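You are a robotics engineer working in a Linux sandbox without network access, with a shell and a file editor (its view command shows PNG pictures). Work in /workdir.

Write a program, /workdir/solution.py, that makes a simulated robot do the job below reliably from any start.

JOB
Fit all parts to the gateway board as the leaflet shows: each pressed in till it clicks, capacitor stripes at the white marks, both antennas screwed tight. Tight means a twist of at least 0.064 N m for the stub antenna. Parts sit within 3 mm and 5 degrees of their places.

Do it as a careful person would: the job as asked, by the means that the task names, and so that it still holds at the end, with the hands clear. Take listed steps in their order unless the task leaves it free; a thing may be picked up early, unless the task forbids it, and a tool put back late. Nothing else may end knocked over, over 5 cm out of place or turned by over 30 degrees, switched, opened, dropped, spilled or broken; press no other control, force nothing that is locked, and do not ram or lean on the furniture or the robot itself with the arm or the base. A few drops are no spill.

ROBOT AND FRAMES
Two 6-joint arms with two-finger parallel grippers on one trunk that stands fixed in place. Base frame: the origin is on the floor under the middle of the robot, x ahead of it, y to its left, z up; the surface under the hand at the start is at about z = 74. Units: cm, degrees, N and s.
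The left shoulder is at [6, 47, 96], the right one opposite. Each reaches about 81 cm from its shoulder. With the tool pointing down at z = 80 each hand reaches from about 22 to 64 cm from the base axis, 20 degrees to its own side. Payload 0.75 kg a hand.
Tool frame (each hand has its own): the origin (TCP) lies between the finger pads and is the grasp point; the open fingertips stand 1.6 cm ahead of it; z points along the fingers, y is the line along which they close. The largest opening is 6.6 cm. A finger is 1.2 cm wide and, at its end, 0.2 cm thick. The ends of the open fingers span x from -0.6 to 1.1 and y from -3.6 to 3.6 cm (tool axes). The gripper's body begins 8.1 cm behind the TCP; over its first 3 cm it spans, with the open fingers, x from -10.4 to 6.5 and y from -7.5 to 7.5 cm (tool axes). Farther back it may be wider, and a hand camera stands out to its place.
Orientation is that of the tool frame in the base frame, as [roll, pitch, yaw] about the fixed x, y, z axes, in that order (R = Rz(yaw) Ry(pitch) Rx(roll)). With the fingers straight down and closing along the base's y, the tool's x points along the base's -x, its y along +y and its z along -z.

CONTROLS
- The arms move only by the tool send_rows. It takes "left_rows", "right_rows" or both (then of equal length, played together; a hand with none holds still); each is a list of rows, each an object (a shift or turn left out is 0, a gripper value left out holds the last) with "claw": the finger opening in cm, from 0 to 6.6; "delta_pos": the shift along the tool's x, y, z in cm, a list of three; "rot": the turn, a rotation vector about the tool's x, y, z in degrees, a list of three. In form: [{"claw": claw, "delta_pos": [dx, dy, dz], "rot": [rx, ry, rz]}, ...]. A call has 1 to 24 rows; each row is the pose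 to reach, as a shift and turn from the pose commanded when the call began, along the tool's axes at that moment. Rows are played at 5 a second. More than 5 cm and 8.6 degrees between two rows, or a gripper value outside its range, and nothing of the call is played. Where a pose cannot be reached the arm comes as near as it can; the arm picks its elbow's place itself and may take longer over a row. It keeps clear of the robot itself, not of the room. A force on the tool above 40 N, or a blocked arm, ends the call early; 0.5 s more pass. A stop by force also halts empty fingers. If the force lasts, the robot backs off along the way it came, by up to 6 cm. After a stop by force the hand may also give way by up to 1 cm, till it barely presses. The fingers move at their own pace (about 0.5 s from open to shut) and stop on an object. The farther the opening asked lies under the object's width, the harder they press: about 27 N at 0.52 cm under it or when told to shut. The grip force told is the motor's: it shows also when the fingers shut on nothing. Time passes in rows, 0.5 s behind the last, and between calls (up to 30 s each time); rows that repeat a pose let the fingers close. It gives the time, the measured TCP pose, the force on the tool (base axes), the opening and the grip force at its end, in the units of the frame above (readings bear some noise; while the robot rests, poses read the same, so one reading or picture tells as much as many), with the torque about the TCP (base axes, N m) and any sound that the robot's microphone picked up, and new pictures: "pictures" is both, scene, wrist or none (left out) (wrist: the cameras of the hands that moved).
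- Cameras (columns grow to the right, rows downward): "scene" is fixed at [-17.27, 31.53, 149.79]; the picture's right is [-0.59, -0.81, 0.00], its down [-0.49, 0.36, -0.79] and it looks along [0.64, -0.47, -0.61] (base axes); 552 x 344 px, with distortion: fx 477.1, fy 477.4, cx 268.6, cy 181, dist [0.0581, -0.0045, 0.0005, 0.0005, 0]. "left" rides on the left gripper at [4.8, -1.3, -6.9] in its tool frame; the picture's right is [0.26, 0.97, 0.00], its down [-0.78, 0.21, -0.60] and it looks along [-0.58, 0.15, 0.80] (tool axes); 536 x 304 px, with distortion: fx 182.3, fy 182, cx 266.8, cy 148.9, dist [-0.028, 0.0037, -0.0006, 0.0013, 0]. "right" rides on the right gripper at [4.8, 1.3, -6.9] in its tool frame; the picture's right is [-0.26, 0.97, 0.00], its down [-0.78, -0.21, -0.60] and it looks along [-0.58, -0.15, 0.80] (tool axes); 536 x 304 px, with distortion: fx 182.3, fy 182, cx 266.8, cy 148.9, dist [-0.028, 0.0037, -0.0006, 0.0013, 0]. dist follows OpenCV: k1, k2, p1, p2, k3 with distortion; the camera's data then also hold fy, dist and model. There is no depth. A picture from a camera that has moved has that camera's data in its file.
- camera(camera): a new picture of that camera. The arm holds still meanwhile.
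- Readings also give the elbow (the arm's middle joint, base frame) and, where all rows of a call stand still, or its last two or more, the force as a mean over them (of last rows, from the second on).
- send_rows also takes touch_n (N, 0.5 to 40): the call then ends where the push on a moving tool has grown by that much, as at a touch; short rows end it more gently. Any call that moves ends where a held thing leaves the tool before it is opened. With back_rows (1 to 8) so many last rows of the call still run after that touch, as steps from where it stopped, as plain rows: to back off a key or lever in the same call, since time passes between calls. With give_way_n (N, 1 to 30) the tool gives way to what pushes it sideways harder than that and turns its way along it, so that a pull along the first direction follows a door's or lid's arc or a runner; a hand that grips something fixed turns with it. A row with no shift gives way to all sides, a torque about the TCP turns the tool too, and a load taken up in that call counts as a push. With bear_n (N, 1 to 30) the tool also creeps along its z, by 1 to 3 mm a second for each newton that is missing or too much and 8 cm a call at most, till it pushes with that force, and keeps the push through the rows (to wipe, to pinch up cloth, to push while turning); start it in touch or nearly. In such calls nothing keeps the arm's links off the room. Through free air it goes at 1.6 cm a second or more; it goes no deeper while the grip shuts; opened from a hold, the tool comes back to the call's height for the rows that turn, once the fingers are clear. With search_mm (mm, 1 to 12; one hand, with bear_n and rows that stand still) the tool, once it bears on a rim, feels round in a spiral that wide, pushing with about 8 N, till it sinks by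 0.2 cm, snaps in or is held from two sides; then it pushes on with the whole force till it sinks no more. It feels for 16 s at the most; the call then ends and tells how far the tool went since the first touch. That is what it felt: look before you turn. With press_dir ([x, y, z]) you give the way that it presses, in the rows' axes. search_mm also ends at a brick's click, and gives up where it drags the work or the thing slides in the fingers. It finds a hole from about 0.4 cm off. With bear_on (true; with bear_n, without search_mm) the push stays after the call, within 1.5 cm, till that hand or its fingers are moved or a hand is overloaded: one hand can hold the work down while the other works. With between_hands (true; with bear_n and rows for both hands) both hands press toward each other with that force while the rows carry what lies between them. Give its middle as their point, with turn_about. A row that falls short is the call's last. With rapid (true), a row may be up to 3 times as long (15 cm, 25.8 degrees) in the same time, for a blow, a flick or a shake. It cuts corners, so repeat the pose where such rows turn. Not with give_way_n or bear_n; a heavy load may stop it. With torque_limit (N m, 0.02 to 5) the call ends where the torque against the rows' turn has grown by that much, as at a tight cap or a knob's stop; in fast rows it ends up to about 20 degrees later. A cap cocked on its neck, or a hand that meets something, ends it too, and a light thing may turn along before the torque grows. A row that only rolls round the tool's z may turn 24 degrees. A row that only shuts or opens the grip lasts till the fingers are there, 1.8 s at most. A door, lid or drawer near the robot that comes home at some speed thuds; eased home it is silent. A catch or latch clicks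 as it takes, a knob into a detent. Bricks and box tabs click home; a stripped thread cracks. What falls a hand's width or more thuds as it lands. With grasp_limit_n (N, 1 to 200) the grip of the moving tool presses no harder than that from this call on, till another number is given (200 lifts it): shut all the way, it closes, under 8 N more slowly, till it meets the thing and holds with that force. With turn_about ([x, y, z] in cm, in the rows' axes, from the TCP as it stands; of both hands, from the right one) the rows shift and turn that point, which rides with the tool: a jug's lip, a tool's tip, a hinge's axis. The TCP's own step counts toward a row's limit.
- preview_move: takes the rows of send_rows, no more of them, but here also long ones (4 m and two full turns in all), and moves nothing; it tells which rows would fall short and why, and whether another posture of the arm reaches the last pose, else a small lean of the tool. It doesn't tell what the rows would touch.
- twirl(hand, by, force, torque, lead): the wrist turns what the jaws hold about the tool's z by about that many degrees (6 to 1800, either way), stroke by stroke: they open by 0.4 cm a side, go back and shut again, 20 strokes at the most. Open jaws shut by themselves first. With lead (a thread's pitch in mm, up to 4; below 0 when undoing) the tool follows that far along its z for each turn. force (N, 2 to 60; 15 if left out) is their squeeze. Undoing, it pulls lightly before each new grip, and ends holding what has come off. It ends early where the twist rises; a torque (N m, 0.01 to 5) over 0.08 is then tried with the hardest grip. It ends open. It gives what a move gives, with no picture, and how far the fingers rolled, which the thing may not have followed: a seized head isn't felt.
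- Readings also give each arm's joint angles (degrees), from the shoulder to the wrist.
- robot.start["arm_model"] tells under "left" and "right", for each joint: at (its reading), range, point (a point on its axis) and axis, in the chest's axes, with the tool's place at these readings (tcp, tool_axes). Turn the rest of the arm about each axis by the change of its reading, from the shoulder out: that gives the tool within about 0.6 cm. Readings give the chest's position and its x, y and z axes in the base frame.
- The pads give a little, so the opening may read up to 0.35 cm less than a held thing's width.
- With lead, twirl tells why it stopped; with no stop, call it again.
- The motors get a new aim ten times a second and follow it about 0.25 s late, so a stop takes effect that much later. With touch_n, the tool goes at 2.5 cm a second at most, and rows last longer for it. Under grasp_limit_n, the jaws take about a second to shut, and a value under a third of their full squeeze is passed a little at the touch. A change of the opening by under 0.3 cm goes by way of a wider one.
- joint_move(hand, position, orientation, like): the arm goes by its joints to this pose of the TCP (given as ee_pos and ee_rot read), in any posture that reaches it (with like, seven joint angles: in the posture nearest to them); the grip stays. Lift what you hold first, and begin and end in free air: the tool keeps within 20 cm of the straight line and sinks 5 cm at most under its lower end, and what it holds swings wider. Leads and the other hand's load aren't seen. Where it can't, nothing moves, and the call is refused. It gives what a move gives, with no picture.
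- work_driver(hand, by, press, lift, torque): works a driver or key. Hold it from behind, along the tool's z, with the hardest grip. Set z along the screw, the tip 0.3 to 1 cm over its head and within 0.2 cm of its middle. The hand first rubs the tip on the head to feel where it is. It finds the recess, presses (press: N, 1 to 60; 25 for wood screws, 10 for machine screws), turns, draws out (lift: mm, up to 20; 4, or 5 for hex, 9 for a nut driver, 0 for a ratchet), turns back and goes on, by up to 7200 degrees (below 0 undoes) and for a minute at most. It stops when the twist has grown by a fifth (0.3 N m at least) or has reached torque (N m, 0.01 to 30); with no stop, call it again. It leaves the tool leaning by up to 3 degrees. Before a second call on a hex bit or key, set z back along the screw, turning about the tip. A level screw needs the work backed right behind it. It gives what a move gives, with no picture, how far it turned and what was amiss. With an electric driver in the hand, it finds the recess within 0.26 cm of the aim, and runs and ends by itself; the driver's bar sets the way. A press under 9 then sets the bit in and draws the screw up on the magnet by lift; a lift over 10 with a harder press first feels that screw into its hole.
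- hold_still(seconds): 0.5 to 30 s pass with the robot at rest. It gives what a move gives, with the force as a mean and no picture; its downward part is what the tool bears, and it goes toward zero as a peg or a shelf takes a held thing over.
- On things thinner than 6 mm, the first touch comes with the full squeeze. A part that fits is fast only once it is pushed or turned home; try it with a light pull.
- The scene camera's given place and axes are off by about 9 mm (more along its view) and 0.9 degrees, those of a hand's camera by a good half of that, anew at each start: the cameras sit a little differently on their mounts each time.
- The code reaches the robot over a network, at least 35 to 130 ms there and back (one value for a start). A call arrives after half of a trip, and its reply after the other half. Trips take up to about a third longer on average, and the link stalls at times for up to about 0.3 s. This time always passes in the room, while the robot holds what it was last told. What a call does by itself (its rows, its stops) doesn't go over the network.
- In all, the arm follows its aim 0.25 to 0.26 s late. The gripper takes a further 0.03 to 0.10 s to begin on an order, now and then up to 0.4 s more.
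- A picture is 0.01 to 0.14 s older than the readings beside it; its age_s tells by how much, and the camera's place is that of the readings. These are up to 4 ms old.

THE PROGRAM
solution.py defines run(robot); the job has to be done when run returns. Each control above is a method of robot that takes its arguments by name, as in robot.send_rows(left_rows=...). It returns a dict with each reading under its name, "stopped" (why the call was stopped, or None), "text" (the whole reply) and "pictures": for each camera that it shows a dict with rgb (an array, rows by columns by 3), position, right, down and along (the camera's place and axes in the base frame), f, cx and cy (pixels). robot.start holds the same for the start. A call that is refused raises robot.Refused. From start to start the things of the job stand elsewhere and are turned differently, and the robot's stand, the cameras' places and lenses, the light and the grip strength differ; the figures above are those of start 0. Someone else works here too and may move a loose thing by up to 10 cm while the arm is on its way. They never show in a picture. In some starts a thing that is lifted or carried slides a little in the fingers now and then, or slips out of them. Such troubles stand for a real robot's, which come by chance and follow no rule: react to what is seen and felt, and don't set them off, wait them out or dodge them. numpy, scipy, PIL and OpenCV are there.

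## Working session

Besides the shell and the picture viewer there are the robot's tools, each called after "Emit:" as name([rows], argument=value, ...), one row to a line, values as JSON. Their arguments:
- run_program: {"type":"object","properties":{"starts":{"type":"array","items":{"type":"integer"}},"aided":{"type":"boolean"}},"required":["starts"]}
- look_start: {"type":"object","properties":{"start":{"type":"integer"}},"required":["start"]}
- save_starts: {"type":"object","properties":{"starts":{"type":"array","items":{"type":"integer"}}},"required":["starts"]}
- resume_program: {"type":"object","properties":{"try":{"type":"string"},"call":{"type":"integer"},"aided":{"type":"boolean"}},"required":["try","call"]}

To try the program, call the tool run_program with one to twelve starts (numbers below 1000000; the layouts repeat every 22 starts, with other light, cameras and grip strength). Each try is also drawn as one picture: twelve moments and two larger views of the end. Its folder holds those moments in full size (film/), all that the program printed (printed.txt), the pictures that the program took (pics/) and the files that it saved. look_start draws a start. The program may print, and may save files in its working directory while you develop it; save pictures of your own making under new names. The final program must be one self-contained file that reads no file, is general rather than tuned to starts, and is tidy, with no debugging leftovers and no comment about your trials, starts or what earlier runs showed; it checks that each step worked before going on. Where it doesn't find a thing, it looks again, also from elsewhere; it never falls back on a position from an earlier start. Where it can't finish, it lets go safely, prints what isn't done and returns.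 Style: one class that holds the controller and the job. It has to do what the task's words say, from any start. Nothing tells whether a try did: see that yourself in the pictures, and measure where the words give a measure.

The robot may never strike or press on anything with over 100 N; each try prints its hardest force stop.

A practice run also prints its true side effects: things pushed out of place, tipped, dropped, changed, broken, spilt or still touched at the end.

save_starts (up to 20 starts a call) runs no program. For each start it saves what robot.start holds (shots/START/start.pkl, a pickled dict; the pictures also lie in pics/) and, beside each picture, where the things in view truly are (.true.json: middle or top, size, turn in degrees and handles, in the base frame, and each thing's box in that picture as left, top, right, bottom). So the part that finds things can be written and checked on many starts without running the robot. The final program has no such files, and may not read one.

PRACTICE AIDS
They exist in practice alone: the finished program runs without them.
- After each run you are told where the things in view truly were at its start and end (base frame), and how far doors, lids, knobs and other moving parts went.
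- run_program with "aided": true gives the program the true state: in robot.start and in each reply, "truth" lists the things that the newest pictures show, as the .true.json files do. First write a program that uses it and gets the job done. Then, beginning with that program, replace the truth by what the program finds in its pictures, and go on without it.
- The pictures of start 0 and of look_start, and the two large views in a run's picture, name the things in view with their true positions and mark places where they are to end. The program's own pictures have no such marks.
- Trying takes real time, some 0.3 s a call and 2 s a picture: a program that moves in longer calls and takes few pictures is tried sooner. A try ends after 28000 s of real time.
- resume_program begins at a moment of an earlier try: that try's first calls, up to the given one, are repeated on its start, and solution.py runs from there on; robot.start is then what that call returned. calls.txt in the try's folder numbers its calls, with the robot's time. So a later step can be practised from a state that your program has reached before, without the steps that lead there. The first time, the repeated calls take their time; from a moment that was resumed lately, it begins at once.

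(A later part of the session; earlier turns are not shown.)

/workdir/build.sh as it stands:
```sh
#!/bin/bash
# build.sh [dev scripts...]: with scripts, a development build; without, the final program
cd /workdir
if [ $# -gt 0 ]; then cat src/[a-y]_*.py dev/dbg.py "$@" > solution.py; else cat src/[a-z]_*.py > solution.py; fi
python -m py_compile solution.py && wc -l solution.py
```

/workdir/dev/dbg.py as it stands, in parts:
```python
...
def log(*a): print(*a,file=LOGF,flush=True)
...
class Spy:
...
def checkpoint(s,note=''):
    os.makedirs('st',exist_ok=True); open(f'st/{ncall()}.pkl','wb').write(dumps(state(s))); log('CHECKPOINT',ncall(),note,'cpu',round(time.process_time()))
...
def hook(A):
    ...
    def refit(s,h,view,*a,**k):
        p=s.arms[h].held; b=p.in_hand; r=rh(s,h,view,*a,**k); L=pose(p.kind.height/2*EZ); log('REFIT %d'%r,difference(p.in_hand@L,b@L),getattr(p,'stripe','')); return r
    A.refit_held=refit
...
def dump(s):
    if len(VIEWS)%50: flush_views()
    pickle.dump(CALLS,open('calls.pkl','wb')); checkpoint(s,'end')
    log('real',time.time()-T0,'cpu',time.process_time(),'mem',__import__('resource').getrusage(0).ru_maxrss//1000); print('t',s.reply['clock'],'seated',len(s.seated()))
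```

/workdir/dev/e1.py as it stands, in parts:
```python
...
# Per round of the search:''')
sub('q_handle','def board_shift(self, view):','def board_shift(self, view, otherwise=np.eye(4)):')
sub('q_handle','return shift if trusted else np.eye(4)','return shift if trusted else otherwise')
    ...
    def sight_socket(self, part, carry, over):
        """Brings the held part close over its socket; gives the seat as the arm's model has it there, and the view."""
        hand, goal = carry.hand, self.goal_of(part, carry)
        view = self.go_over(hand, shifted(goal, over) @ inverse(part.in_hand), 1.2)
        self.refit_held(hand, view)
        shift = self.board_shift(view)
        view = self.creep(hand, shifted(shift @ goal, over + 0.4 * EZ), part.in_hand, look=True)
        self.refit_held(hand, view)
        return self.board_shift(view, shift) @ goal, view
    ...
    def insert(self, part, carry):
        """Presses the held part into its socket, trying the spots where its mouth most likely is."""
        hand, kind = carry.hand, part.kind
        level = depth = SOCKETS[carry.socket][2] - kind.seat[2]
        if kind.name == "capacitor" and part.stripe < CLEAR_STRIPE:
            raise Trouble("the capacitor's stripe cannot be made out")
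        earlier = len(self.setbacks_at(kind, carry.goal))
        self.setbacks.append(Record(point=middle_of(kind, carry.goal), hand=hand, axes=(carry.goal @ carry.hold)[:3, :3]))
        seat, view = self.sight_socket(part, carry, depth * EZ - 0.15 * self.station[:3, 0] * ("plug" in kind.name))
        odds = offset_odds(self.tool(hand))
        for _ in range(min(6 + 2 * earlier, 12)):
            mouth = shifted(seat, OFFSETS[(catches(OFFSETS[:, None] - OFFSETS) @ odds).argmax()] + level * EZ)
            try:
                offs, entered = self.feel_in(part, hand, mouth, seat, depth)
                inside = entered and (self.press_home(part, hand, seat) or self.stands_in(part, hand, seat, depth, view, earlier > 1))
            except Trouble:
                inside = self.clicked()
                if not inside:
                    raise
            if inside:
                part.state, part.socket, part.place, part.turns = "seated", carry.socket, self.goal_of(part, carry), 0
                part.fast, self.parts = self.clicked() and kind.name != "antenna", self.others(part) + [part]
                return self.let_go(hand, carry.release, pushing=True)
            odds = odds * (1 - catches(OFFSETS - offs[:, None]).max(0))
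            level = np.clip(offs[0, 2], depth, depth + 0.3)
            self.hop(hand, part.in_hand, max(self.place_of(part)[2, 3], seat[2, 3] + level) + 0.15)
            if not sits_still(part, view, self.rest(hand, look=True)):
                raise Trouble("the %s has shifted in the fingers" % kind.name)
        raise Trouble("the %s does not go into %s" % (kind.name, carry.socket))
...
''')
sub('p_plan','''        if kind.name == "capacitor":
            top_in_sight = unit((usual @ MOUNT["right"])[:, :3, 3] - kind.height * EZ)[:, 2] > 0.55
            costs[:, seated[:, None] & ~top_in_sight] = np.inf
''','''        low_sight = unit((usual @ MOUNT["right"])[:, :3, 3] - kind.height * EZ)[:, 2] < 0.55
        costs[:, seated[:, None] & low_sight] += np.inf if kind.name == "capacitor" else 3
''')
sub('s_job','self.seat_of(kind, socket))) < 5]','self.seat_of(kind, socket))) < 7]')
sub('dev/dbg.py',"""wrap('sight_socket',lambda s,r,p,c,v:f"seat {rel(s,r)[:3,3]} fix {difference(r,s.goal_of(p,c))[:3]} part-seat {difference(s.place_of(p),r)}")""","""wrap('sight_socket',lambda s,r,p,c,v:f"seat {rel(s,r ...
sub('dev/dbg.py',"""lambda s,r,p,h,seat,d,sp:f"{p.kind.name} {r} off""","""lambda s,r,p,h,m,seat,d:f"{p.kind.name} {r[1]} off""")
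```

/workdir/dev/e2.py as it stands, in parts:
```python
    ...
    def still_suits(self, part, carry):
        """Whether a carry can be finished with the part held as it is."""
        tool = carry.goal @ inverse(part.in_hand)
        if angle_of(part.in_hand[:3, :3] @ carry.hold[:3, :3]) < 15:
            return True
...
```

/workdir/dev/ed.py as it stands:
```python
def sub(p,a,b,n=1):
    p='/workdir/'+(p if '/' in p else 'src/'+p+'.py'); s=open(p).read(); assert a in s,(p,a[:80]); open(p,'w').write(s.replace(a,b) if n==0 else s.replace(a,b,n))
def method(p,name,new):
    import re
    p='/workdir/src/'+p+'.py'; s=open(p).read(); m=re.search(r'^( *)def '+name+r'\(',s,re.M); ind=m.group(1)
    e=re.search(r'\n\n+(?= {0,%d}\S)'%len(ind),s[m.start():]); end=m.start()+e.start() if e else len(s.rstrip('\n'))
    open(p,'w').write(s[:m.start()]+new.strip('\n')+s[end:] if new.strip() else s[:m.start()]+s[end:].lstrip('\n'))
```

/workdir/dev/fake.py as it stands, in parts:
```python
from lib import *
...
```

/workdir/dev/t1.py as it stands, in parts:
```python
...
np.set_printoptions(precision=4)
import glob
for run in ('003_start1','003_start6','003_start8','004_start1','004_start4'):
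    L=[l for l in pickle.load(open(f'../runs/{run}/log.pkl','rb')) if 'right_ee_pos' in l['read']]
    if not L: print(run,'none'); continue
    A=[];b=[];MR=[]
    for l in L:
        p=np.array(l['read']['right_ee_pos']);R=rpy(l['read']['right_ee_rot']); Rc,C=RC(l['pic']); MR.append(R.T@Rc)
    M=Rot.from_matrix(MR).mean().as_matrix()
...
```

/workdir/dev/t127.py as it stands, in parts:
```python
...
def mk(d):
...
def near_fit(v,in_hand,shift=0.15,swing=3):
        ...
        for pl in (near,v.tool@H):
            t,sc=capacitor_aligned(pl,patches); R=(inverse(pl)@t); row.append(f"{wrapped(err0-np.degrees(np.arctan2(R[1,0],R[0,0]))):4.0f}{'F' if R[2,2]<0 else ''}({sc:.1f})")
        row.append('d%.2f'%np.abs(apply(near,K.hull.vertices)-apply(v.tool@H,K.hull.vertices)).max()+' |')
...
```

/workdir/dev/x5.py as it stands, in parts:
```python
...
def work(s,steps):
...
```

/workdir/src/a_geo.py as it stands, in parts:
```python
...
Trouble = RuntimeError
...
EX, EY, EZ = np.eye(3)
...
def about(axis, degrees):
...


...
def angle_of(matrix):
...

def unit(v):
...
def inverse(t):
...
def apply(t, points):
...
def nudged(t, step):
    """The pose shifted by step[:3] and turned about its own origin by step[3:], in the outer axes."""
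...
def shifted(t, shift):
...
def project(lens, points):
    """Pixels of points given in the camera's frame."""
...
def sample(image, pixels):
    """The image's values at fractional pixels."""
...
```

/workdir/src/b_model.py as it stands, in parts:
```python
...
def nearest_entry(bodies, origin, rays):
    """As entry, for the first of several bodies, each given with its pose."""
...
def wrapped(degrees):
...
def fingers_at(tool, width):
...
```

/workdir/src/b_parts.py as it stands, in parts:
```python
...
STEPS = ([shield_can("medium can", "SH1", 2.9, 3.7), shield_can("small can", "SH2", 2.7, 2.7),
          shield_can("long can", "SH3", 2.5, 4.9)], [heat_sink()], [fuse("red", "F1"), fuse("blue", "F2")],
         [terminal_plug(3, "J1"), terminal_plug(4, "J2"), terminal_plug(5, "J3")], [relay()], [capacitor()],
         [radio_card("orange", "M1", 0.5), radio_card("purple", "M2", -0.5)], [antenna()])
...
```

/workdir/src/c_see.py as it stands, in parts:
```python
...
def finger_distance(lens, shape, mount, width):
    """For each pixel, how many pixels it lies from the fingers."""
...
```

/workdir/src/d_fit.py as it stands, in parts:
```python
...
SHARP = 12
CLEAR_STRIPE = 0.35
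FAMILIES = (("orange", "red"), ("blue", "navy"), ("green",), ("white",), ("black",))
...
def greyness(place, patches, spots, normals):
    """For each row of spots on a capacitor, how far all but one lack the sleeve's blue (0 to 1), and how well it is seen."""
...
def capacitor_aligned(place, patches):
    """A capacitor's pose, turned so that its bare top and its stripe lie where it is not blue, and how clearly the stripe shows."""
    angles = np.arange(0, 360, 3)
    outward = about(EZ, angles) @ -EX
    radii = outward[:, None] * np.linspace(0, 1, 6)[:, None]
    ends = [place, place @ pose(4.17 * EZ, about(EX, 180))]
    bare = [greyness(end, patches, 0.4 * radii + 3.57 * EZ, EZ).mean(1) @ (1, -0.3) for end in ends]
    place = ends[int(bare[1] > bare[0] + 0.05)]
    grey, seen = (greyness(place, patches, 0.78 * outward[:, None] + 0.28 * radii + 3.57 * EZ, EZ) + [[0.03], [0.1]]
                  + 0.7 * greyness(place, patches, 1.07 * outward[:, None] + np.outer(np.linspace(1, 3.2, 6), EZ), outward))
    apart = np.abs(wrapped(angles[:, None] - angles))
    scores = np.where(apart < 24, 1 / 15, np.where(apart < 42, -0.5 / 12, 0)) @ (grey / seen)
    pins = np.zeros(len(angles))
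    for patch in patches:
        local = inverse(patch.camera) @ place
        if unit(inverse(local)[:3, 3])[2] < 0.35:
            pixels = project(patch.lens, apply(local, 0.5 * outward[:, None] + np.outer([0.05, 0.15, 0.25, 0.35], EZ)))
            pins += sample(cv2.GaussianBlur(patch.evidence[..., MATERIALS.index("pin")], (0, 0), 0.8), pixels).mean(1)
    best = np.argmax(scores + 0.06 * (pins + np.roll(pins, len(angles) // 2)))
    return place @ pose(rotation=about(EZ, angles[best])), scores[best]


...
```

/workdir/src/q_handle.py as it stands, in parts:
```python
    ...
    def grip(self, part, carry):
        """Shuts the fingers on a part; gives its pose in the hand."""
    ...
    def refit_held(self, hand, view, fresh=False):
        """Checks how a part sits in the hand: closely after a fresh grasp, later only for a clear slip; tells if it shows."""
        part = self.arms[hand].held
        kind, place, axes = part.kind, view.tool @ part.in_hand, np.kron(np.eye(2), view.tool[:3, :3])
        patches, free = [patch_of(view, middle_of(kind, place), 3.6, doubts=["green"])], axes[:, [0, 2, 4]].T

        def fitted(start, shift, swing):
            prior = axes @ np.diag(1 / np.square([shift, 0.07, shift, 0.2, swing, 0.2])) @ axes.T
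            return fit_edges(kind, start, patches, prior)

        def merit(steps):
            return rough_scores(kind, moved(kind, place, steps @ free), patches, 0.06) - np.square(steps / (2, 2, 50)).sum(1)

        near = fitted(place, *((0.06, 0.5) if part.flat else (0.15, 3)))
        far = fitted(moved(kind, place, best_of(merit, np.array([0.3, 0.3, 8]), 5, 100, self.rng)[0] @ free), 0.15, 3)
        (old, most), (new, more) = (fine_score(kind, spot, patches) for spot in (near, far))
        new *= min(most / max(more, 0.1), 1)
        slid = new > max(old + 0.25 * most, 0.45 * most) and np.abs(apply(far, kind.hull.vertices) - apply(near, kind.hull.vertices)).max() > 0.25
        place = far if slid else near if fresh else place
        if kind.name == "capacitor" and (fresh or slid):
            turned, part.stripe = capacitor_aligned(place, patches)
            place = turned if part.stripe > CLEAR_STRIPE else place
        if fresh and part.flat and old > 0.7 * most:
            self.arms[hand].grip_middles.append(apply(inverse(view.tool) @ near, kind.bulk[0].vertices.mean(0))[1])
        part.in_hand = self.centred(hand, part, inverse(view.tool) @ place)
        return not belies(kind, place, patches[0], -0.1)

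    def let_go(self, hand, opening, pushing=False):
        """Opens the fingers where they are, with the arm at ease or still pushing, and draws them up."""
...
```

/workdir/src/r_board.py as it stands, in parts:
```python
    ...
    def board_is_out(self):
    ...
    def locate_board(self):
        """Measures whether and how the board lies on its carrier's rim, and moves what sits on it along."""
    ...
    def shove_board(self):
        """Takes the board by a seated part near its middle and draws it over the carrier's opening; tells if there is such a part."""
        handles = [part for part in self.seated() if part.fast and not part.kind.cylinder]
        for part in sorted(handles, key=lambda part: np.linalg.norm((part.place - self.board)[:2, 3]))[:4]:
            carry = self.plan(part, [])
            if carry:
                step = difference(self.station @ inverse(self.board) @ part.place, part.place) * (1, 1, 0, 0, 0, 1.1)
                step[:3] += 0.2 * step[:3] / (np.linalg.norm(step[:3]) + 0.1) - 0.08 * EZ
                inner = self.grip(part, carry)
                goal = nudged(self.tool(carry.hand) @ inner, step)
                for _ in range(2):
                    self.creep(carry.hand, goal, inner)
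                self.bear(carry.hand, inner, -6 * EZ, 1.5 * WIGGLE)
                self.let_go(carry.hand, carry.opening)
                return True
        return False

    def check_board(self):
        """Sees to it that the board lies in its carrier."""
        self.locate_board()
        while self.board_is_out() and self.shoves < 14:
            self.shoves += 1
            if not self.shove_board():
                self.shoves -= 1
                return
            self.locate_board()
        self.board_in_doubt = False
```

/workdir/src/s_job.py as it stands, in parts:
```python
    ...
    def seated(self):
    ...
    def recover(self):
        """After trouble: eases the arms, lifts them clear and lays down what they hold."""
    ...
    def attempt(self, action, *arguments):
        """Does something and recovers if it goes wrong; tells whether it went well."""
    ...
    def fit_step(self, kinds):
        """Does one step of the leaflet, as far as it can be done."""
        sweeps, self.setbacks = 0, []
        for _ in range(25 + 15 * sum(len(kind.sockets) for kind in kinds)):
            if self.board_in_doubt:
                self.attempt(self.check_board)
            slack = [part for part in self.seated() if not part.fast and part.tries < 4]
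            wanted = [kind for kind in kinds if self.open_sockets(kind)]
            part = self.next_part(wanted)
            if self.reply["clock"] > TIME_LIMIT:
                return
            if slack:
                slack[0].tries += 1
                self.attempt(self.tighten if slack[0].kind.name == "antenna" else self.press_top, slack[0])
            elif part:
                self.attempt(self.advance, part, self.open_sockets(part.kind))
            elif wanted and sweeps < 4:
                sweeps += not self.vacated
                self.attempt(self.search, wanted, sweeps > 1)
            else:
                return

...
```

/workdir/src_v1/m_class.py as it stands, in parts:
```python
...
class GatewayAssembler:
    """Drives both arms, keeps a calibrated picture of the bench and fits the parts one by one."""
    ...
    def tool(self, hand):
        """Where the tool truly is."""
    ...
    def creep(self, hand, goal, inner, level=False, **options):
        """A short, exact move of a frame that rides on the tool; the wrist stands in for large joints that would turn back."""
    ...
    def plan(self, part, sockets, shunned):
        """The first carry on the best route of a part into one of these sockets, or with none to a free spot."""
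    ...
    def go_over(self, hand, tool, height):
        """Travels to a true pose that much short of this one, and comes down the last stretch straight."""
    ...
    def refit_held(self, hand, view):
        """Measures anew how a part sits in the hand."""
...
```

```bash
cd /workdir/dev && cat > t129.py <<'E'
from t127 import *
def grey2(place, patches, spots, normals, k):
    total, weight = 0, 1e-6
    for patch in patches:
        local = inverse(patch.camera) @ place
        pixels = project(patch.lens, apply(local, spots))
        free, rgb = sample(patch.free.astype(np.float32), pixels) > 0.99, sample(patch.rgb, pixels)
        eye, fingers = patch.camera[:3, 3], fingers_at(patch.view.tool, patch.view.width)
        before_fingers = nearest_entry(fingers, eye, apply(place, spots) - eye) > 1
        free |= before_fingers & (sample(patch.view.finger_distance[patch.window], pixels) < 2)
        blue = np.sort(np.where(free, (rgb[..., 2] - rgb[..., 0]) / (rgb[..., 2] + 8), 0))[:, -k]
        facing = (unit(inverse(local)[:3, 3] - spots.mean(1)) * normals).sum(1)
        trust = np.clip(2.5 * (facing - 0.15), 0, 1) * (free.mean(1) > 0.6)
        total, weight = total + trust * np.clip((0.42 - blue) / 0.22, 0, 1), weight + trust
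    return np.array([total, weight])
angles=np.arange(0,360,3); outward=about(EZ,angles)@-EX; apart=np.abs(wrapped(angles[:,None]-angles))
def curve(place,patches,k,r0,r1,n,neg):
    radii=outward[:,None]*np.linspace(r0,r1,n)[:,None]
    g,s=(grey2(place,patches,radii+3.57*EZ,EZ,k)+[[0.03],[0.1]]+0.7*grey2(place,patches,1.07*outward[:,None]+np.outer(np.linspace(1,3.2,6),EZ),outward,2))
    return np.where(apart<24,1/15,np.where(apart<42,-neg/12,0))@(g/s)
if __name__=='__main__':
  E=[]
  for e in D:
    d=e['views'][2]; H=e['views'][2]['in_hand']; P=d['tool']@H; err0=wrapped(e['true']['yaw']+90-np.degrees(np.arctan2(P[1,0],P[0,0])))
    vs=[]
    for d in e['views']:
        v=mk(d); near,patches=near_fit(v,H); R=inverse(v.tool@H)@near; vs.append((near,patches,err0-np.degrees(np.arctan2(R[1,0],R[0,0]))))
    E.append((f"{e['run'][2]}.{e['run'][9:]}:{d['n']}",vs))
  for var in ((2,.78,1.06,6,.5),(1,.78,1.06,6,.5),(2,.7,1.1,11,.5),(1,.7,1.1,11,.5),(2,.7,1.1,11,1),(1,.7,1.1,11,1),(2,.6,1.1,14,1),(1,.6,1.1,14,1)):
    rows=[]; acc=[]
    for name,vs in E:
        a=0
        for i,(near,patches,err) in enumerate(vs):
            c=curve(near,patches,*var); rows.append((name,i,wrapped(err-angles[c.argmax()]),c.max()-np.median(c)))
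            a=0.7*a+np.roll(c,-int(round(err/3)))
        acc.append(wrapped(-angles[a.argmax()]))
    e=np.array([r[2] for r in rows]); c=np.array([r[3] for r in rows]); f=np.array([r[1]==0 for r in rows]); bad=np.abs(e)>9
    print(var,'fresh rms %.1f'%np.sqrt(np.mean(e[f&~bad]**2)),'fresh clarity min',np.sort(c[f&~bad])[:3].round(2),'bad',[(r[0],r[1],round(r[2]),round(r[3],2)) for r in rows if abs(r[2])>9 and r[3]>0.3],'acc',np.sort(np.abs(acc))[-5:],'%.1f'%np.sqrt(np.mean(np.square(acc))))
E
python t129.py
```

```text
(2, 0.78, 1.06, 6, 0.5) fresh rms 2.1 fresh clarity min [0.55 0.73 0.76] bad [('7.13:1144', 0, 15, np.float64(0.77)), ('8.27:645', 0, 60, np.float64(0.54)), ('8.27:739', 0, 12, np.float64(0.83)), ('8.27:739', 1, -18, np.float64(0.3))] acc [ 3  3  6  6 12] 3.2
(1, 0.78, 1.06, 6, 0.5) fresh rms 1.9 fresh clarity min [0.59 0.61 0.7 ] bad [('7.13:1144', 0, 12, np.float64(0.79)), ('8.27:645', 0, 57, np.float64(0.58)), ('8.27:739', 0, 12, np.float64(0.73))] acc [3 3 6 6 9] 2.8
(2, 0.7, 1.1, 11, 0.5) fresh rms 1.8 fresh clarity min [0.64 0.65 0.65] bad [('7.13:1144', 0, 12, np.float64(0.79)), ('8.27:645', 0, 60, np.float64(0.55)), ('8.27:739', 0, 12, np.float64(0.65))] acc [3 3 6 6 9] 2.8
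(1, 0.7, 1.1, 11, 0.5) fresh rms 2.0 fresh clarity min [0.58 0.61 0.63] bad [('7.13:1144', 0, 12, np.float64(0.81)), ('8.27:645', 0, 60, np.float64(0.58)), ('8.27:739', 0, 12, np.float64(0.62))] acc [3 3 3 6 9] 2.7
(2, 0.7, 1.1, 11, 1) fresh rms 1.8 fresh clarity min [0.56 0.59 0.6 ] bad [('7.13:1144', 0, 12, np.float64(0.67)), ('8.27:645', 0, 60, np.float64(0.38)), ('8.27:739', 0, 12, np.float64(0.6))] acc [3 3 3 6 6] 2.4
(1, 0.7, 1.1, 11, 1) fresh rms 2.0 fresh clarity min [0.56 0.59 0.59] bad [('7.13:1144', 0, 12, np.float64(0.72)), ('8.27:645', 0, 60, np.float64(0.39)), ('8.27:739', 0, 12, np.float64(0.58))] acc [3 6 6 6 6] 2.7
(2, 0.6, 1.1, 14, 1) fresh rms 2.0 fresh clarity min [0.57 0.57 0.58] bad [('7.13:1144', 0, 12, np.float64(0.67)), ('8.27:645', 0, 60, np.float64(0.38)), ('8.27:739', 0, 12, np.float64(0.56))] acc [3 3 3 6 6] 2.6
(1, 0.6, 1.1, 14, 1) fresh rms 1.9 fresh clarity min [0.56 0.57 0.57] bad [('7.13:1144', 0, 12, np.float64(0.71)), ('8.27:645', 0, 60, np.float64(0.39)), ('8.27:739', 0, 12, np.float64(0.56))] acc [3 6 6 6 6] 2.9
```

```bash
cd /workdir && cp -r src src_v7 && cd dev && cat > e40.py <<'E'
from ed import *
sub('d_fit','''    radii = outward[:, None] * np.linspace(0, 1, 6)[:, None]''','''    radii = outward[:, None] * np.linspace(0, 0.4, 11)[:, None]''')
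sub('d_fit','greyness(end, patches, 0.4 * radii + 3.57 * EZ, EZ)','greyness(end, patches, radii[:, ::2] + 3.57 * EZ, EZ)')
sub('d_fit','0.78 * outward[:, None] + 0.28 * radii + 3.57 * EZ','0.7 * outward[:, None] + radii + 3.57 * EZ')
sub('d_fit','-0.5 / 12','-1 / 12')
sub('d_fit','about(EZ, angles[best])), scores[best]','about(EZ, angles[best])), scores[best] - np.median(scores)')
sub('d_fit','CLEAR_STRIPE = 0.35','CLEAR_STRIPE = 0.42')
sub('q_handle','''        if kind.name == "capacitor" and (fresh or slid):
            turned, part.stripe = capacitor_aligned(place, patches)
            place = turned if part.stripe > CLEAR_STRIPE else place
''','''        if kind.name == "capacitor":
            turned, clarity = capacitor_aligned(place, patches)
            part.stripe_seen = clarity > CLEAR_STRIPE or not fresh and part.stripe_seen
            if clarity > CLEAR_STRIPE and (fresh or slid or angle_of(turned[:3, :3] @ place[:3, :3].T) > 8):
                place = turned
''')
sub('q_handle','''        if kind.name == "capacitor" and part.stripe < CLEAR_STRIPE:
            raise Trouble("the capacitor's stripe cannot be made out")
        earlier''','''        earlier''')
sub('q_handle','''        view = self.go_over(hand, shifted(goal, over) @ inverse(part.in_hand), 1.2)
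        self.refit_held(hand, view)
        shift''','''        for _ in range(2):
            before = part.in_hand
            view = self.go_over(hand, shifted(goal, over) @ inverse(before), 1.2)
            self.refit_held(hand, view)
            if not self.still_suits(part, carry):
                raise Trouble("the %s has turned in the fingers" % part.kind.name)
            if angle_of(part.in_hand[:3, :3] @ before[:3, :3].T) < 25:
                break
        if part.kind.name == "capacitor" and not part.stripe_seen:
            raise Trouble("the capacitor's stripe cannot be made out")
        shift''')
sub('dev/dbg.py',"getattr(p,'stripe','')","getattr(p,'stripe_seen','')")
method('r_board','check_board','''
    def check_board(self):
        """Sees to it that the board lies in its carrier, as soon as it has a part to be held by."""
        self.locate_board()
        while self.board_is_out() and self.shoves < 14:
            if not self.shove_board():
                return
            self.locate_board()
        self.board_in_doubt = False
''')
sub('r_board','''            if carry:
''','''            if carry:
                self.shoves += 1
''')
E
python e40.py; cat lib.py | head -20; sed -i 's/({sc:.1f})/({sc:.2f})/' t127.py; python t127.py
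```

```text
import os,glob; os.environ['OPENBLAS_NUM_THREADS']='1'
exec(''.join(open(f).read() for f in sorted(glob.glob('/workdir/src/[a-y]_*.py'))))
import pickle,json,time
from scipy.optimize import least_squares
np.set_printoptions(precision=3,suppress=True,linewidth=170)
def show(ims,cols,name='a'):
    H=max(i.shape[0] for i in ims);W=max(i.shape[1] for i in ims)
    ims=[cv2.copyMakeBorder(np.ascontiguousarray(i),0,H-i.shape[0],0,W-i.shape[1],0) for i in ims]
    while len(ims)%cols: ims.append(ims[0]*0)
    cv2.imwrite(f'/workdir/v/{name}.png',np.vstack([np.hstack(ims[i:i+cols]) for i in range(0,len(ims),cols)])[...,::-1])
def big(rgb,s): return cv2.resize(np.clip(rgb,0,255).astype(np.uint8),None,fx=s,fy=s,interpolation=cv2.INTER_CUBIC)
def dots(im,uv,s,c=(255,0,0),r=1,o=(0,0)):
    for u in np.reshape(uv,(-1,2)): cv2.circle(im,tuple((((u-o+.5)*s-.5)*16).round().astype(int).tolist()),int(r*16),c,-1,cv2.LINE_AA,4)
def wire(im,lens,T,body,s,c=(255,0,0),o=(0,0),vis=True):
    eye=inverse(T)[:3,3]; f=body.planes[:,:3]@eye+body.planes[:,3]>0
    for (a,b),sd in zip(body.lines,body.sides):
        if vis and not f[sd].any(): continue
        if f[sd].all() and body.planes[sd[0],:3]@body.planes[sd[1],:3]>.9: continue
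        P=apply(T,np.linspace(a,b,12)); P=P[(P[:,2]>.5)&(np.abs(P[:,:2]).max(1)<2.5*P[:,2])]
        if len(P)>1: cv2.polylines(im,[(((project(lens,P)-o+.5)*s-.5)*16).round().astype(np.int32)],False,c,1,cv2.LINE_AA,4)
7.11: 631  -1 |   -1(0.76)   -1(0.75) d0.02 |   -1(0.75)   -1(0.77) d0.07 |   -1(0.75)   -1(0.77) d0.06 |
7.11: 668   1 |    1(0.73)    1(0.71) d0.07 |    4(0.53)    4(0.49) d0.03 |    4(0.53)    4(0.52) d0.03 |
7.13:1101   2 |   -1(0.77)   -1(0.77) d0.02 |    2(0.79)    2(0.75) d0.03 |    2(0.78)    2(0.75) d0.02 |
7.13:1144  12 |   12(0.67)    9(0.68) d0.05 |    3(0.71)    6(0.78) d0.14 |    3(0.71)    6(0.77) d0.12 |
7.14: 606   1 |    1(0.73)   -2(0.71) d0.03 |    4(0.37)    4(0.33) d0.07 |    4(0.37)    4(0.31) d0.08 |
7.14: 704   2 |    2(0.71)   -1(0.72) d0.02 |    5(0.59)    2(0.59) d0.02 |    5(0.58)    2(0.58) d0.02 |
7.14: 783   0 |    0(0.68)    3(0.69) d0.05 |    0(0.70)   -3(0.71) d0.11 |   -3(0.70)    0(0.70) d0.11 |
7.14: 877  -2 |   -2(0.62)   -2(0.61) d0.05 |   -2(0.67)    4(0.64) d0.07 |   -2(0.66)   -2(0.63) d0.06 |
7.15: 571  -1 |   -1(0.73)    2(0.73) d0.02 |   -4(0.71)   -1(0.69) d0.11 |   -4(0.70)   -4(0.68) d0.14 |
7.15: 667   1 |    1(0.74)    1(0.74) d0.02 |   -5(0.70)   -2(0.70) d0.12 |   -5(0.70)   -2(0.69) d0.10 |
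7.17: 568   0 |    0(0.74)    0(0.75) d0.02 |    0(0.77)    0(0.79) d0.03 |    0(0.76)    0(0.78) d0.02 |
7.17: 602   3 |    3(0.73)    3(0.73) d0.01 |   -3(0.77)   -3(0.76) d0.04 |   -3(0.76)   -3(0.74) d0.05 |
7.18: 819   2 |   -1(0.78)    2(0.76) d0.02 |    2(0.78)    2(0.75) d0.01 |    2(0.78)    2(0.75) d0.02 |
8.22: 591  -1 |   -4(0.72)   -4(0.71) d0.10 |    2(0.76)    2(0.74) d0.07 |    2(0.76)    2(0.74) d0.07 |
8.22: 635   1 |    1(0.69)    1(0.69) d0.06 |   -2(0.68)   -2(0.69) d0.12 |   -2(0.67)   -2(0.68) d0.13 |
8.23: 629   1 |    1(0.73)    1(0.73) d0.04 |  100(0.16) -170(0.11) d0.04 |   88(0.09) -170(0.11) d0.05 |
8.23: 657  -5 |   -5(0.72)   -5(0.66) d0.03 |   -5(0.68)   -5(0.65) d0.03 |   -5(0.68)   -5(0.66) d0.06 |
8.24: 507   1 |    1(0.78)    1(0.78) d0.05 |    7(0.12)    7(0.11) d0.03 |   -5(0.15)  103(0.15) d0.01 |
8.24: 544  -2 |    1(0.78)   -2(0.78) d0.05 | -131(0.05)  166(0.05) d0.08 |   46(0.05)  166(0.05) d0.06 |
8.26: 582  -0 |   -0(0.75)   -0(0.74) d0.02 | -174(0.23) -174(0.14) d0.14 | -174(0.22) -171(0.14) d0.14 |
8.26: 616  -1 |   -1(0.70)   -1(0.70) d0.00 |   -1(0.65)   -4(0.64) d0.03 |   -4(0.66)   -4(0.63) d0.02 |
8.27: 645  60 |   60(0.38)   63(0.40) d0.09 |   -6(0.28)   -0(0.31) d0.06 |   -6(0.30)   -3(0.31) d0.13 |
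8.27: 739  12 |   12(0.60)   12(0.58) d0.13 |   -3(0.18)   90(0.22) d0.20 |   -3(0.19)   93(0.23) d0.20 |
8.27: 896   4 |    1(0.67)    1(0.68) d0.03 |   -5(0.64)   -2(0.62) d0.04 |   -2(0.67)    4(0.63) d0.22 |
8.27: 947   0 |    0(0.60)    0(0.61) d0.15 |    6(0.63)    6(0.58) d0.09 |    3(0.62)    6(0.58) d0.13 |
8.28: 460   0 |    0(0.75)    0(0.77) d0.02 |   -3(0.78)   -3(0.81) d0.02 |   -3(0.79)   -3(0.81) d0.01 |
8.28: 487   2 |   -1(0.60)   -1(0.62) d0.02 |   14(0.09)  152(0.10) d0.06 |   23(0.07)   14(0.09) d0.16 |
8.29: 505  -2 |   -2(0.68)    1(0.69) d0.13 |   -2(0.49)   -2(0.45) d0.15 |   -5(0.48)   -5(0.44) d0.14 |
8.29: 596  -2 |   -2(0.76)   -2(0.75) d0.01 |   -2(0.74)   -5(0.74) d0.01 |   -2(0.74)   -5(0.73) d0.01 |
8.30: 644  -2 |   -2(0.59)   -2(0.61) d0.02 |   -2(0.67)   -2(0.71) d0.08 |   -2(0.67)   -2(0.71) d0.07 |
8.30: 669  -4 |   -1(0.73)   -4(0.71) d0.08 |    5(0.53)    5(0.53) d0.14 |    5(0.52)    5(0.52) d0.15 |
8.31: 619  -1 |   -1(0.62)   -1(0.62) d0.05 |   20(0.10)  164(0.13) d0.04 |   14(0.10)  161(0.14) d0.04 |
8.31: 665   1 |    1(0.76)    1(0.78) d0.04 |   -2(0.79)   -2(0.79) d0.10 |   -2(0.78)   -2(0.78) d0.08 |
8.34: 523   1 |    1(0.74)    1(0.72) d0.02 |   -2(0.75)   -2(0.73) d0.07 |   -2(0.75)   -2(0.73) d0.07 |
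8.34: 600   0 |    3(0.56)    3(0.55) d0.10 |   -3(0.75)   -3(0.73) d0.17 |   -3(0.74)   -3(0.73) d0.17 |
8.41: 658   2 |   -1(0.74)   -1(0.72) d0.02 |   98(0.14) -157(0.14) d0.03 |  101(0.15) -169(0.16) d0.03 |
8.41: 719   3 |    3(0.64)    3(0.68) d0.04 |    3(0.64)    3(0.68) d0.04 |    3(0.64)    3(0.67) d0.09 |
```

```bash
cd /workdir && sed -i 's/^CLEAR_STRIPE = 0.42/CLEAR_STRIPE = 0.45/' src/d_fit.py && cat > dev/x15.py <<'E'
TIME_LIMIT=3200
class Enough(Exception): pass
BAD=[]
def note(s,t):
    log('TROUBLE',t); BAD.append(2 if 'does not go' in str(t) else 0.3 if 'has been moved' in str(t) else 1)
    if sum(BAD)>13.5: raise Enough()
GatewayAssembler.note=note
START=int(os.getcwd().split('start')[-1])
def displace(s,rng):
    parts=[p for p in s.seated() if p.kind.name=='heat sink']
    part=parts[rng.integers(len(parts))]; carry=s.plan(part,[])
    if not carry: return log('NO HANDLE')
    inner=s.grip(part,carry); hand=carry.hand; at=s.tool(hand)@inner
    s.creep(hand,shifted(at,1.1*EZ),inner,free=False)
    a=rng.uniform(0,6.28); d=rng.uniform(.3,.8); step=np.r_[d*np.cos(a),d*np.sin(a),1.1,0,0,rng.uniform(-2,2)]; log('DISPLACE',part.socket,step)
    s.creep(hand,nudged(at,step),inner,free=False)
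    step[2]=0.45; s.creep(hand,nudged(at,step),inner,free=False)
    s.let_go(hand,carry.opening)
fs=GatewayAssembler.fit_step; DONE=[]
def fit_step(s,kinds):
    fs(s,kinds)
    if kinds is STEPS[1] and not DONE and START in (25,33,35,36,37,38,45):
        DONE.append(1); rng=np.random.default_rng(START)
        for i in range(2):
            try:
                if not s.board_is_out():
                    s.attempt(displace,s,rng); checkpoint(s,'displaced'); s.board_in_doubt=True; s.shoves=9; s.attempt(s.check_board)
            except Enough: raise
            except Exception: log(traceback.format_exc()); print('TEST CRASH'); s.recover(); s.board_in_doubt=False
        s.shoves=max(s.shoves-3,0)
GatewayAssembler.fit_step=fit_step
def run(robot):
    s=GatewayAssembler(Spy(robot))
    try: s.work()
    except Enough: print('ENOUGH')
    except Exception: log(traceback.format_exc()); print('CRASH')
    dump(s)
E
./build.sh dev/x15.py; df -h /workdir | tail -1; du -sh runs; grep -n "stripe" src/o_find.py src/q_handle.py
```

```text
2880 solution.py
/dev/vda        252G  4.9G   77G   7% /
3.2G	runs
src/q_handle.py:100:            part.stripe_seen = clarity > CLEAR_STRIPE or not fresh and part.stripe_seen
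src/q_handle.py:147:        if part.kind.name == "capacitor" and not part.stripe_seen:
src/q_handle.py:148:            raise Trouble("the capacitor's stripe cannot be made out")
```

```bash
cd /workdir && grep -n "state=\"loose\"" -B2 -A3 src/*.py; cat src/o_find.py | sed -n 1,124p
```

```text
src/o_find.py-90-        if not plausible or fit.most < 0.4 * fit.kind.area:
src/o_find.py-91-            return None
src/o_find.py:92:        return Record(kind=fit.kind, place=fit.place, flat=fit.flat, match=fit.score / fit.most, state="loose",
src/o_find.py-93-                      examined=close > 1)
src/o_find.py-94-
src/o_find.py-95-    def examine(self, part):
    # ------------------------------------------------------------ finding the parts

    def place_of(self, part):
        """A part's pose; one in a hand goes with that hand."""
        for hand, arm in self.arms.items():
            if arm.held is part:
                part.place = self.tool(hand) @ part.in_hand
        return part.place

    def on_board(self, point):
        return (np.abs(apply(inverse(self.station), point)[:2]) < (9.2, 14.7)).all()

    def site_at(self, point, others):
        """What a part near this point can rest on."""
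        def near(things, reach):
            return [thing for thing in things if (thing.normals @ point + thing.heights).max() < reach]

        ground = near([placed(body, self.station) for body in TRAYS + CARRIER], 3.5)
        under = [body.high[2] for body in ground if np.isfinite(entry(body.body, apply(inverse(body.place), point + 9 * EZ), -EZ))]
        props = [placed(body, self.station) for body in POCKETS] + [placed(LEAFLET, self.leaflet)]
        props += [placed(part.kind.hull, part.place) for part in others]
        local = np.abs(apply(inverse(self.station), point)[:2] - (1.5, 0))
        mid_tray = local[0] < 6 and 21 < local[1] < 42
        return Record(floor=max(under, default=TABLE_HEIGHT), ground=ground,
                      may_lean=bool(near(props, 2.8) or (ground and not mid_tray)))

    def patches_at(self, views, point, others, radius=4.2):
        """The pieces round a point of the views that show it best."""
        views = sorted((view for view in views if shows(view, point, 2)),
                       key=lambda view: np.linalg.norm(view.camera[:3, 3] - point) - 12 * shows(view, point, 16))
        screens, doubts = ((), ["green"]) if self.on_board(point) else ([(CARRIER[0], self.station)], PLAIN)
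        patches = [patch_of(view, point, radius, others, screens, doubts) for view in views[:4]]
        return [patch for patch in patches if patch]

    def others(self, part):
        return [other for other in self.parts if other is not part]

    def forget(self, part):
        """Notes that a part has left its place, near which it is to be sought."""
        self.parts = self.others(part)
        self.vacated.append(middle_of(part.kind, part.place) * (1, 1, 0) + (TABLE_HEIGHT + 1) * EZ)

    def is_gone(self, part, views):
        """Whether one of these views shows that a part is not where it was."""
        patches = self.patches_at(views, middle_of(part.kind, part.place), self.others(part), 3.2)
        return any(belies(part.kind, part.place, patch) for patch in patches)

    def perceive(self, views, board_too=False):
        """Brings the list of loose parts in line with these views; gives the parts that are new."""
        layers = [(view, view.scenery, TABLE_HEIGHT) for view in views]
        layers += [(view, board_scenery(view, self.board), self.board[2, 3]) for view in views if board_too]
        for part in [part for part in self.parts if part.state == "loose"]:
            if self.is_gone(part, views):
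                self.forget(part)
        found, tried = [], []
        for _ in range(3):
            blobs = sorted((blob for view, *layer in layers for blob in blobs_in(view, self.parts, *layer)), key=lambda b: -b.worth)
            count = len(found)
            for blob in blobs:
                pixel = project(blob.view.lens, apply(inverse(blob.view.camera), blob.point)).astype(int)
                if covered_by(blob.view, found[count:], 0.5)[pixel[1], pixel[0]] or any(
                        blob.colours == old.colours and np.linalg.norm(blob.point - old.point) < 1.2 for old in tried):
                    continue
                tried.append(blob)
                part = self.part_at(blob, views, board_too and self.on_board(blob.point))
                if part:
                    self.parts.append(part)
                    found.append(part)
            if len(found) == count:
                break
        return found

    def part_at(self, blob, views, on_board):
        """The loose part that a blob shows, if any; on the board, only parts that are missing are looked for."""
        known = [part.kind for part in self.parts if on_board or part.state != "loose"]
        kinds = [kind for kind in MODELS if kind.colour in blob.colours and blob.area < 6 * kind.area
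                 and sum(other is kind for other in known) < len(kind.sockets)]
        patches = self.patches_at(views, blob.point, self.parts)
        if not kinds or not patches:
            return None
        fit = recognise(kinds, blob, self.site_at(blob.point, self.parts), patches, self.rng)
        close = sum(patch.scale > 9 for patch in patches)
        foot = apply(inverse(self.station) @ fit.place, fit.kind.hull.vertices)[:, 2].min()
        if on_board:
            plausible = (foot < 1.7 and fit.score > 0.3 * fit.most
                         and edge_support(fit.kind, fit.place, patches) > (0.5 if close > 1 else 0.4))
        else:
            plausible = (foot < TRAY_LEVEL + 1.2 and not self.on_board(middle_of(fit.kind, fit.place))
                         and fit.score > (0.3 if close else 0.05) * fit.most)
        if not plausible or fit.most < 0.4 * fit.kind.area:
            return None
        return Record(kind=fit.kind, place=fit.place, flat=fit.flat, match=fit.score / fit.most, state="loose",
                      examined=close > 1)

    def examine(self, part):
        """Looks at a part closely from two sides, and from more till its telling faces have been seen; gives what it finds there."""
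        middle, views, hands, found = middle_of(part.kind, part.place), [], HANDS, []

        def dislike(sights, q):
            if not views:
                return 0.5 * np.abs(slant(sights) - 30) + 8 * sights @ unit(sum(unseen, 0.01 * EZ))
            if len(views) > 1:
                return np.maximum(slant(sights) - 55, 0) + 60 * sights @ unseen[0]
            apart = np.degrees(np.arccos(np.clip(sights @ unit(middle - views[0].camera[:3, 3]), -1, 1)))
            return np.maximum(slant(sights) - 45, 0) - np.minimum(apart, 50)

        while part and len(views) < 4:
            unseen = [face for face in telling_faces(part.kind, part.place)
                      if all(unit(view.camera[:3, 3] - middle) @ face < 0.3 for view in views)]
            if len(views) > 1 and not unseen:
                break
            hand, q = self.viewpoint(hands, middle, (12.5, 14, 16, 19), dislike, part)
            if len(views) > 1 and unit((self.tool_at(hand, q) @ self.arms[hand].mount)[:3, 3] - middle) @ unseen[0] < 0.3:
                break
            views, hands = views + [self.look_from(hand, q)], [hand]
            if len(views) == 1 and self.is_gone(part, views):
                return self.perceive(views, self.on_board(middle))
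            if len(views) > 1:
                self.parts = [other for other in self.others(part) if all(other is not new for new in found) and (
                    other.state != "loose" or other.examined or np.linalg.norm(middle_of(other.kind, other.place) - middle) > 5)]
                found = self.perceive(views, self.on_board(middle))
                part = next((new for new in found if np.linalg.norm(middle_of(new.kind, new.place) - middle) < 1.5), None)
        return found
```

```bash
cd /workdir/dev && python - <<'E'
from ed import *
sub('o_find','examined=close > 1)','examined=close > 1, stripe_seen=False)')
sub('dev/x15.py',"print('TEST CRASH'); s.recover()","print('TEST CRASH'); open('/tmp/abort_%d'%START,'w'); open('/tmp/abort_b%d'%START,'w'); s.recover()")
sub('dev/x15.py',"        s.shoves=max(s.shoves-3,0)\n","        s.shoves=max(s.shoves-3,0)\n        if s.board_is_out(): open('/tmp/abort_%d'%START,'w')\n")
sub('dev/x15.py',"def run(robot):","""import glob
ad2=GatewayAssembler.advance
def adv(s,*a):
    if len(glob.glob('/tmp/abort_*'))>=4: raise Enough()
    return ad2(s,*a)
GatewayAssembler.advance=adv
def run(robot):""")
sub('dev/x15.py',"print('CRASH')","print('CRASH'); open('/tmp/abort_%d'%START,'w'); open('/tmp/abort_b%d'%START,'w')")
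E
rm -f /tmp/abort_*; cd ..; ./build.sh dev/x15.py; cat dev/x15.py | tail -22
```

```text
2887 solution.py
        DONE.append(1); rng=np.random.default_rng(START)
        for i in range(2):
            try:
                if not s.board_is_out():
                    s.attempt(displace,s,rng); checkpoint(s,'displaced'); s.board_in_doubt=True; s.shoves=9; s.attempt(s.check_board)
            except Enough: raise
            except Exception: log(traceback.format_exc()); print('TEST CRASH'); open('/tmp/abort_%d'%START,'w'); open('/tmp/abort_b%d'%START,'w'); s.recover(); s.board_in_doubt=False
        s.shoves=max(s.shoves-3,0)
        if s.board_is_out(): open('/tmp/abort_%d'%START,'w')
GatewayAssembler.fit_step=fit_step
import glob
ad2=GatewayAssembler.advance
def adv(s,*a):
    if len(glob.glob('/tmp/abort_*'))>=4: raise Enough()
    return ad2(s,*a)
GatewayAssembler.advance=adv
def run(robot):
    s=GatewayAssembler(Spy(robot))
    try: s.work()
    except Enough: print('ENOUGH')
    except Exception: log(traceback.format_exc()); print('CRASH'); open('/tmp/abort_%d'%START,'w'); open('/tmp/abort_b%d'%START,'w')
    dump(s)
```

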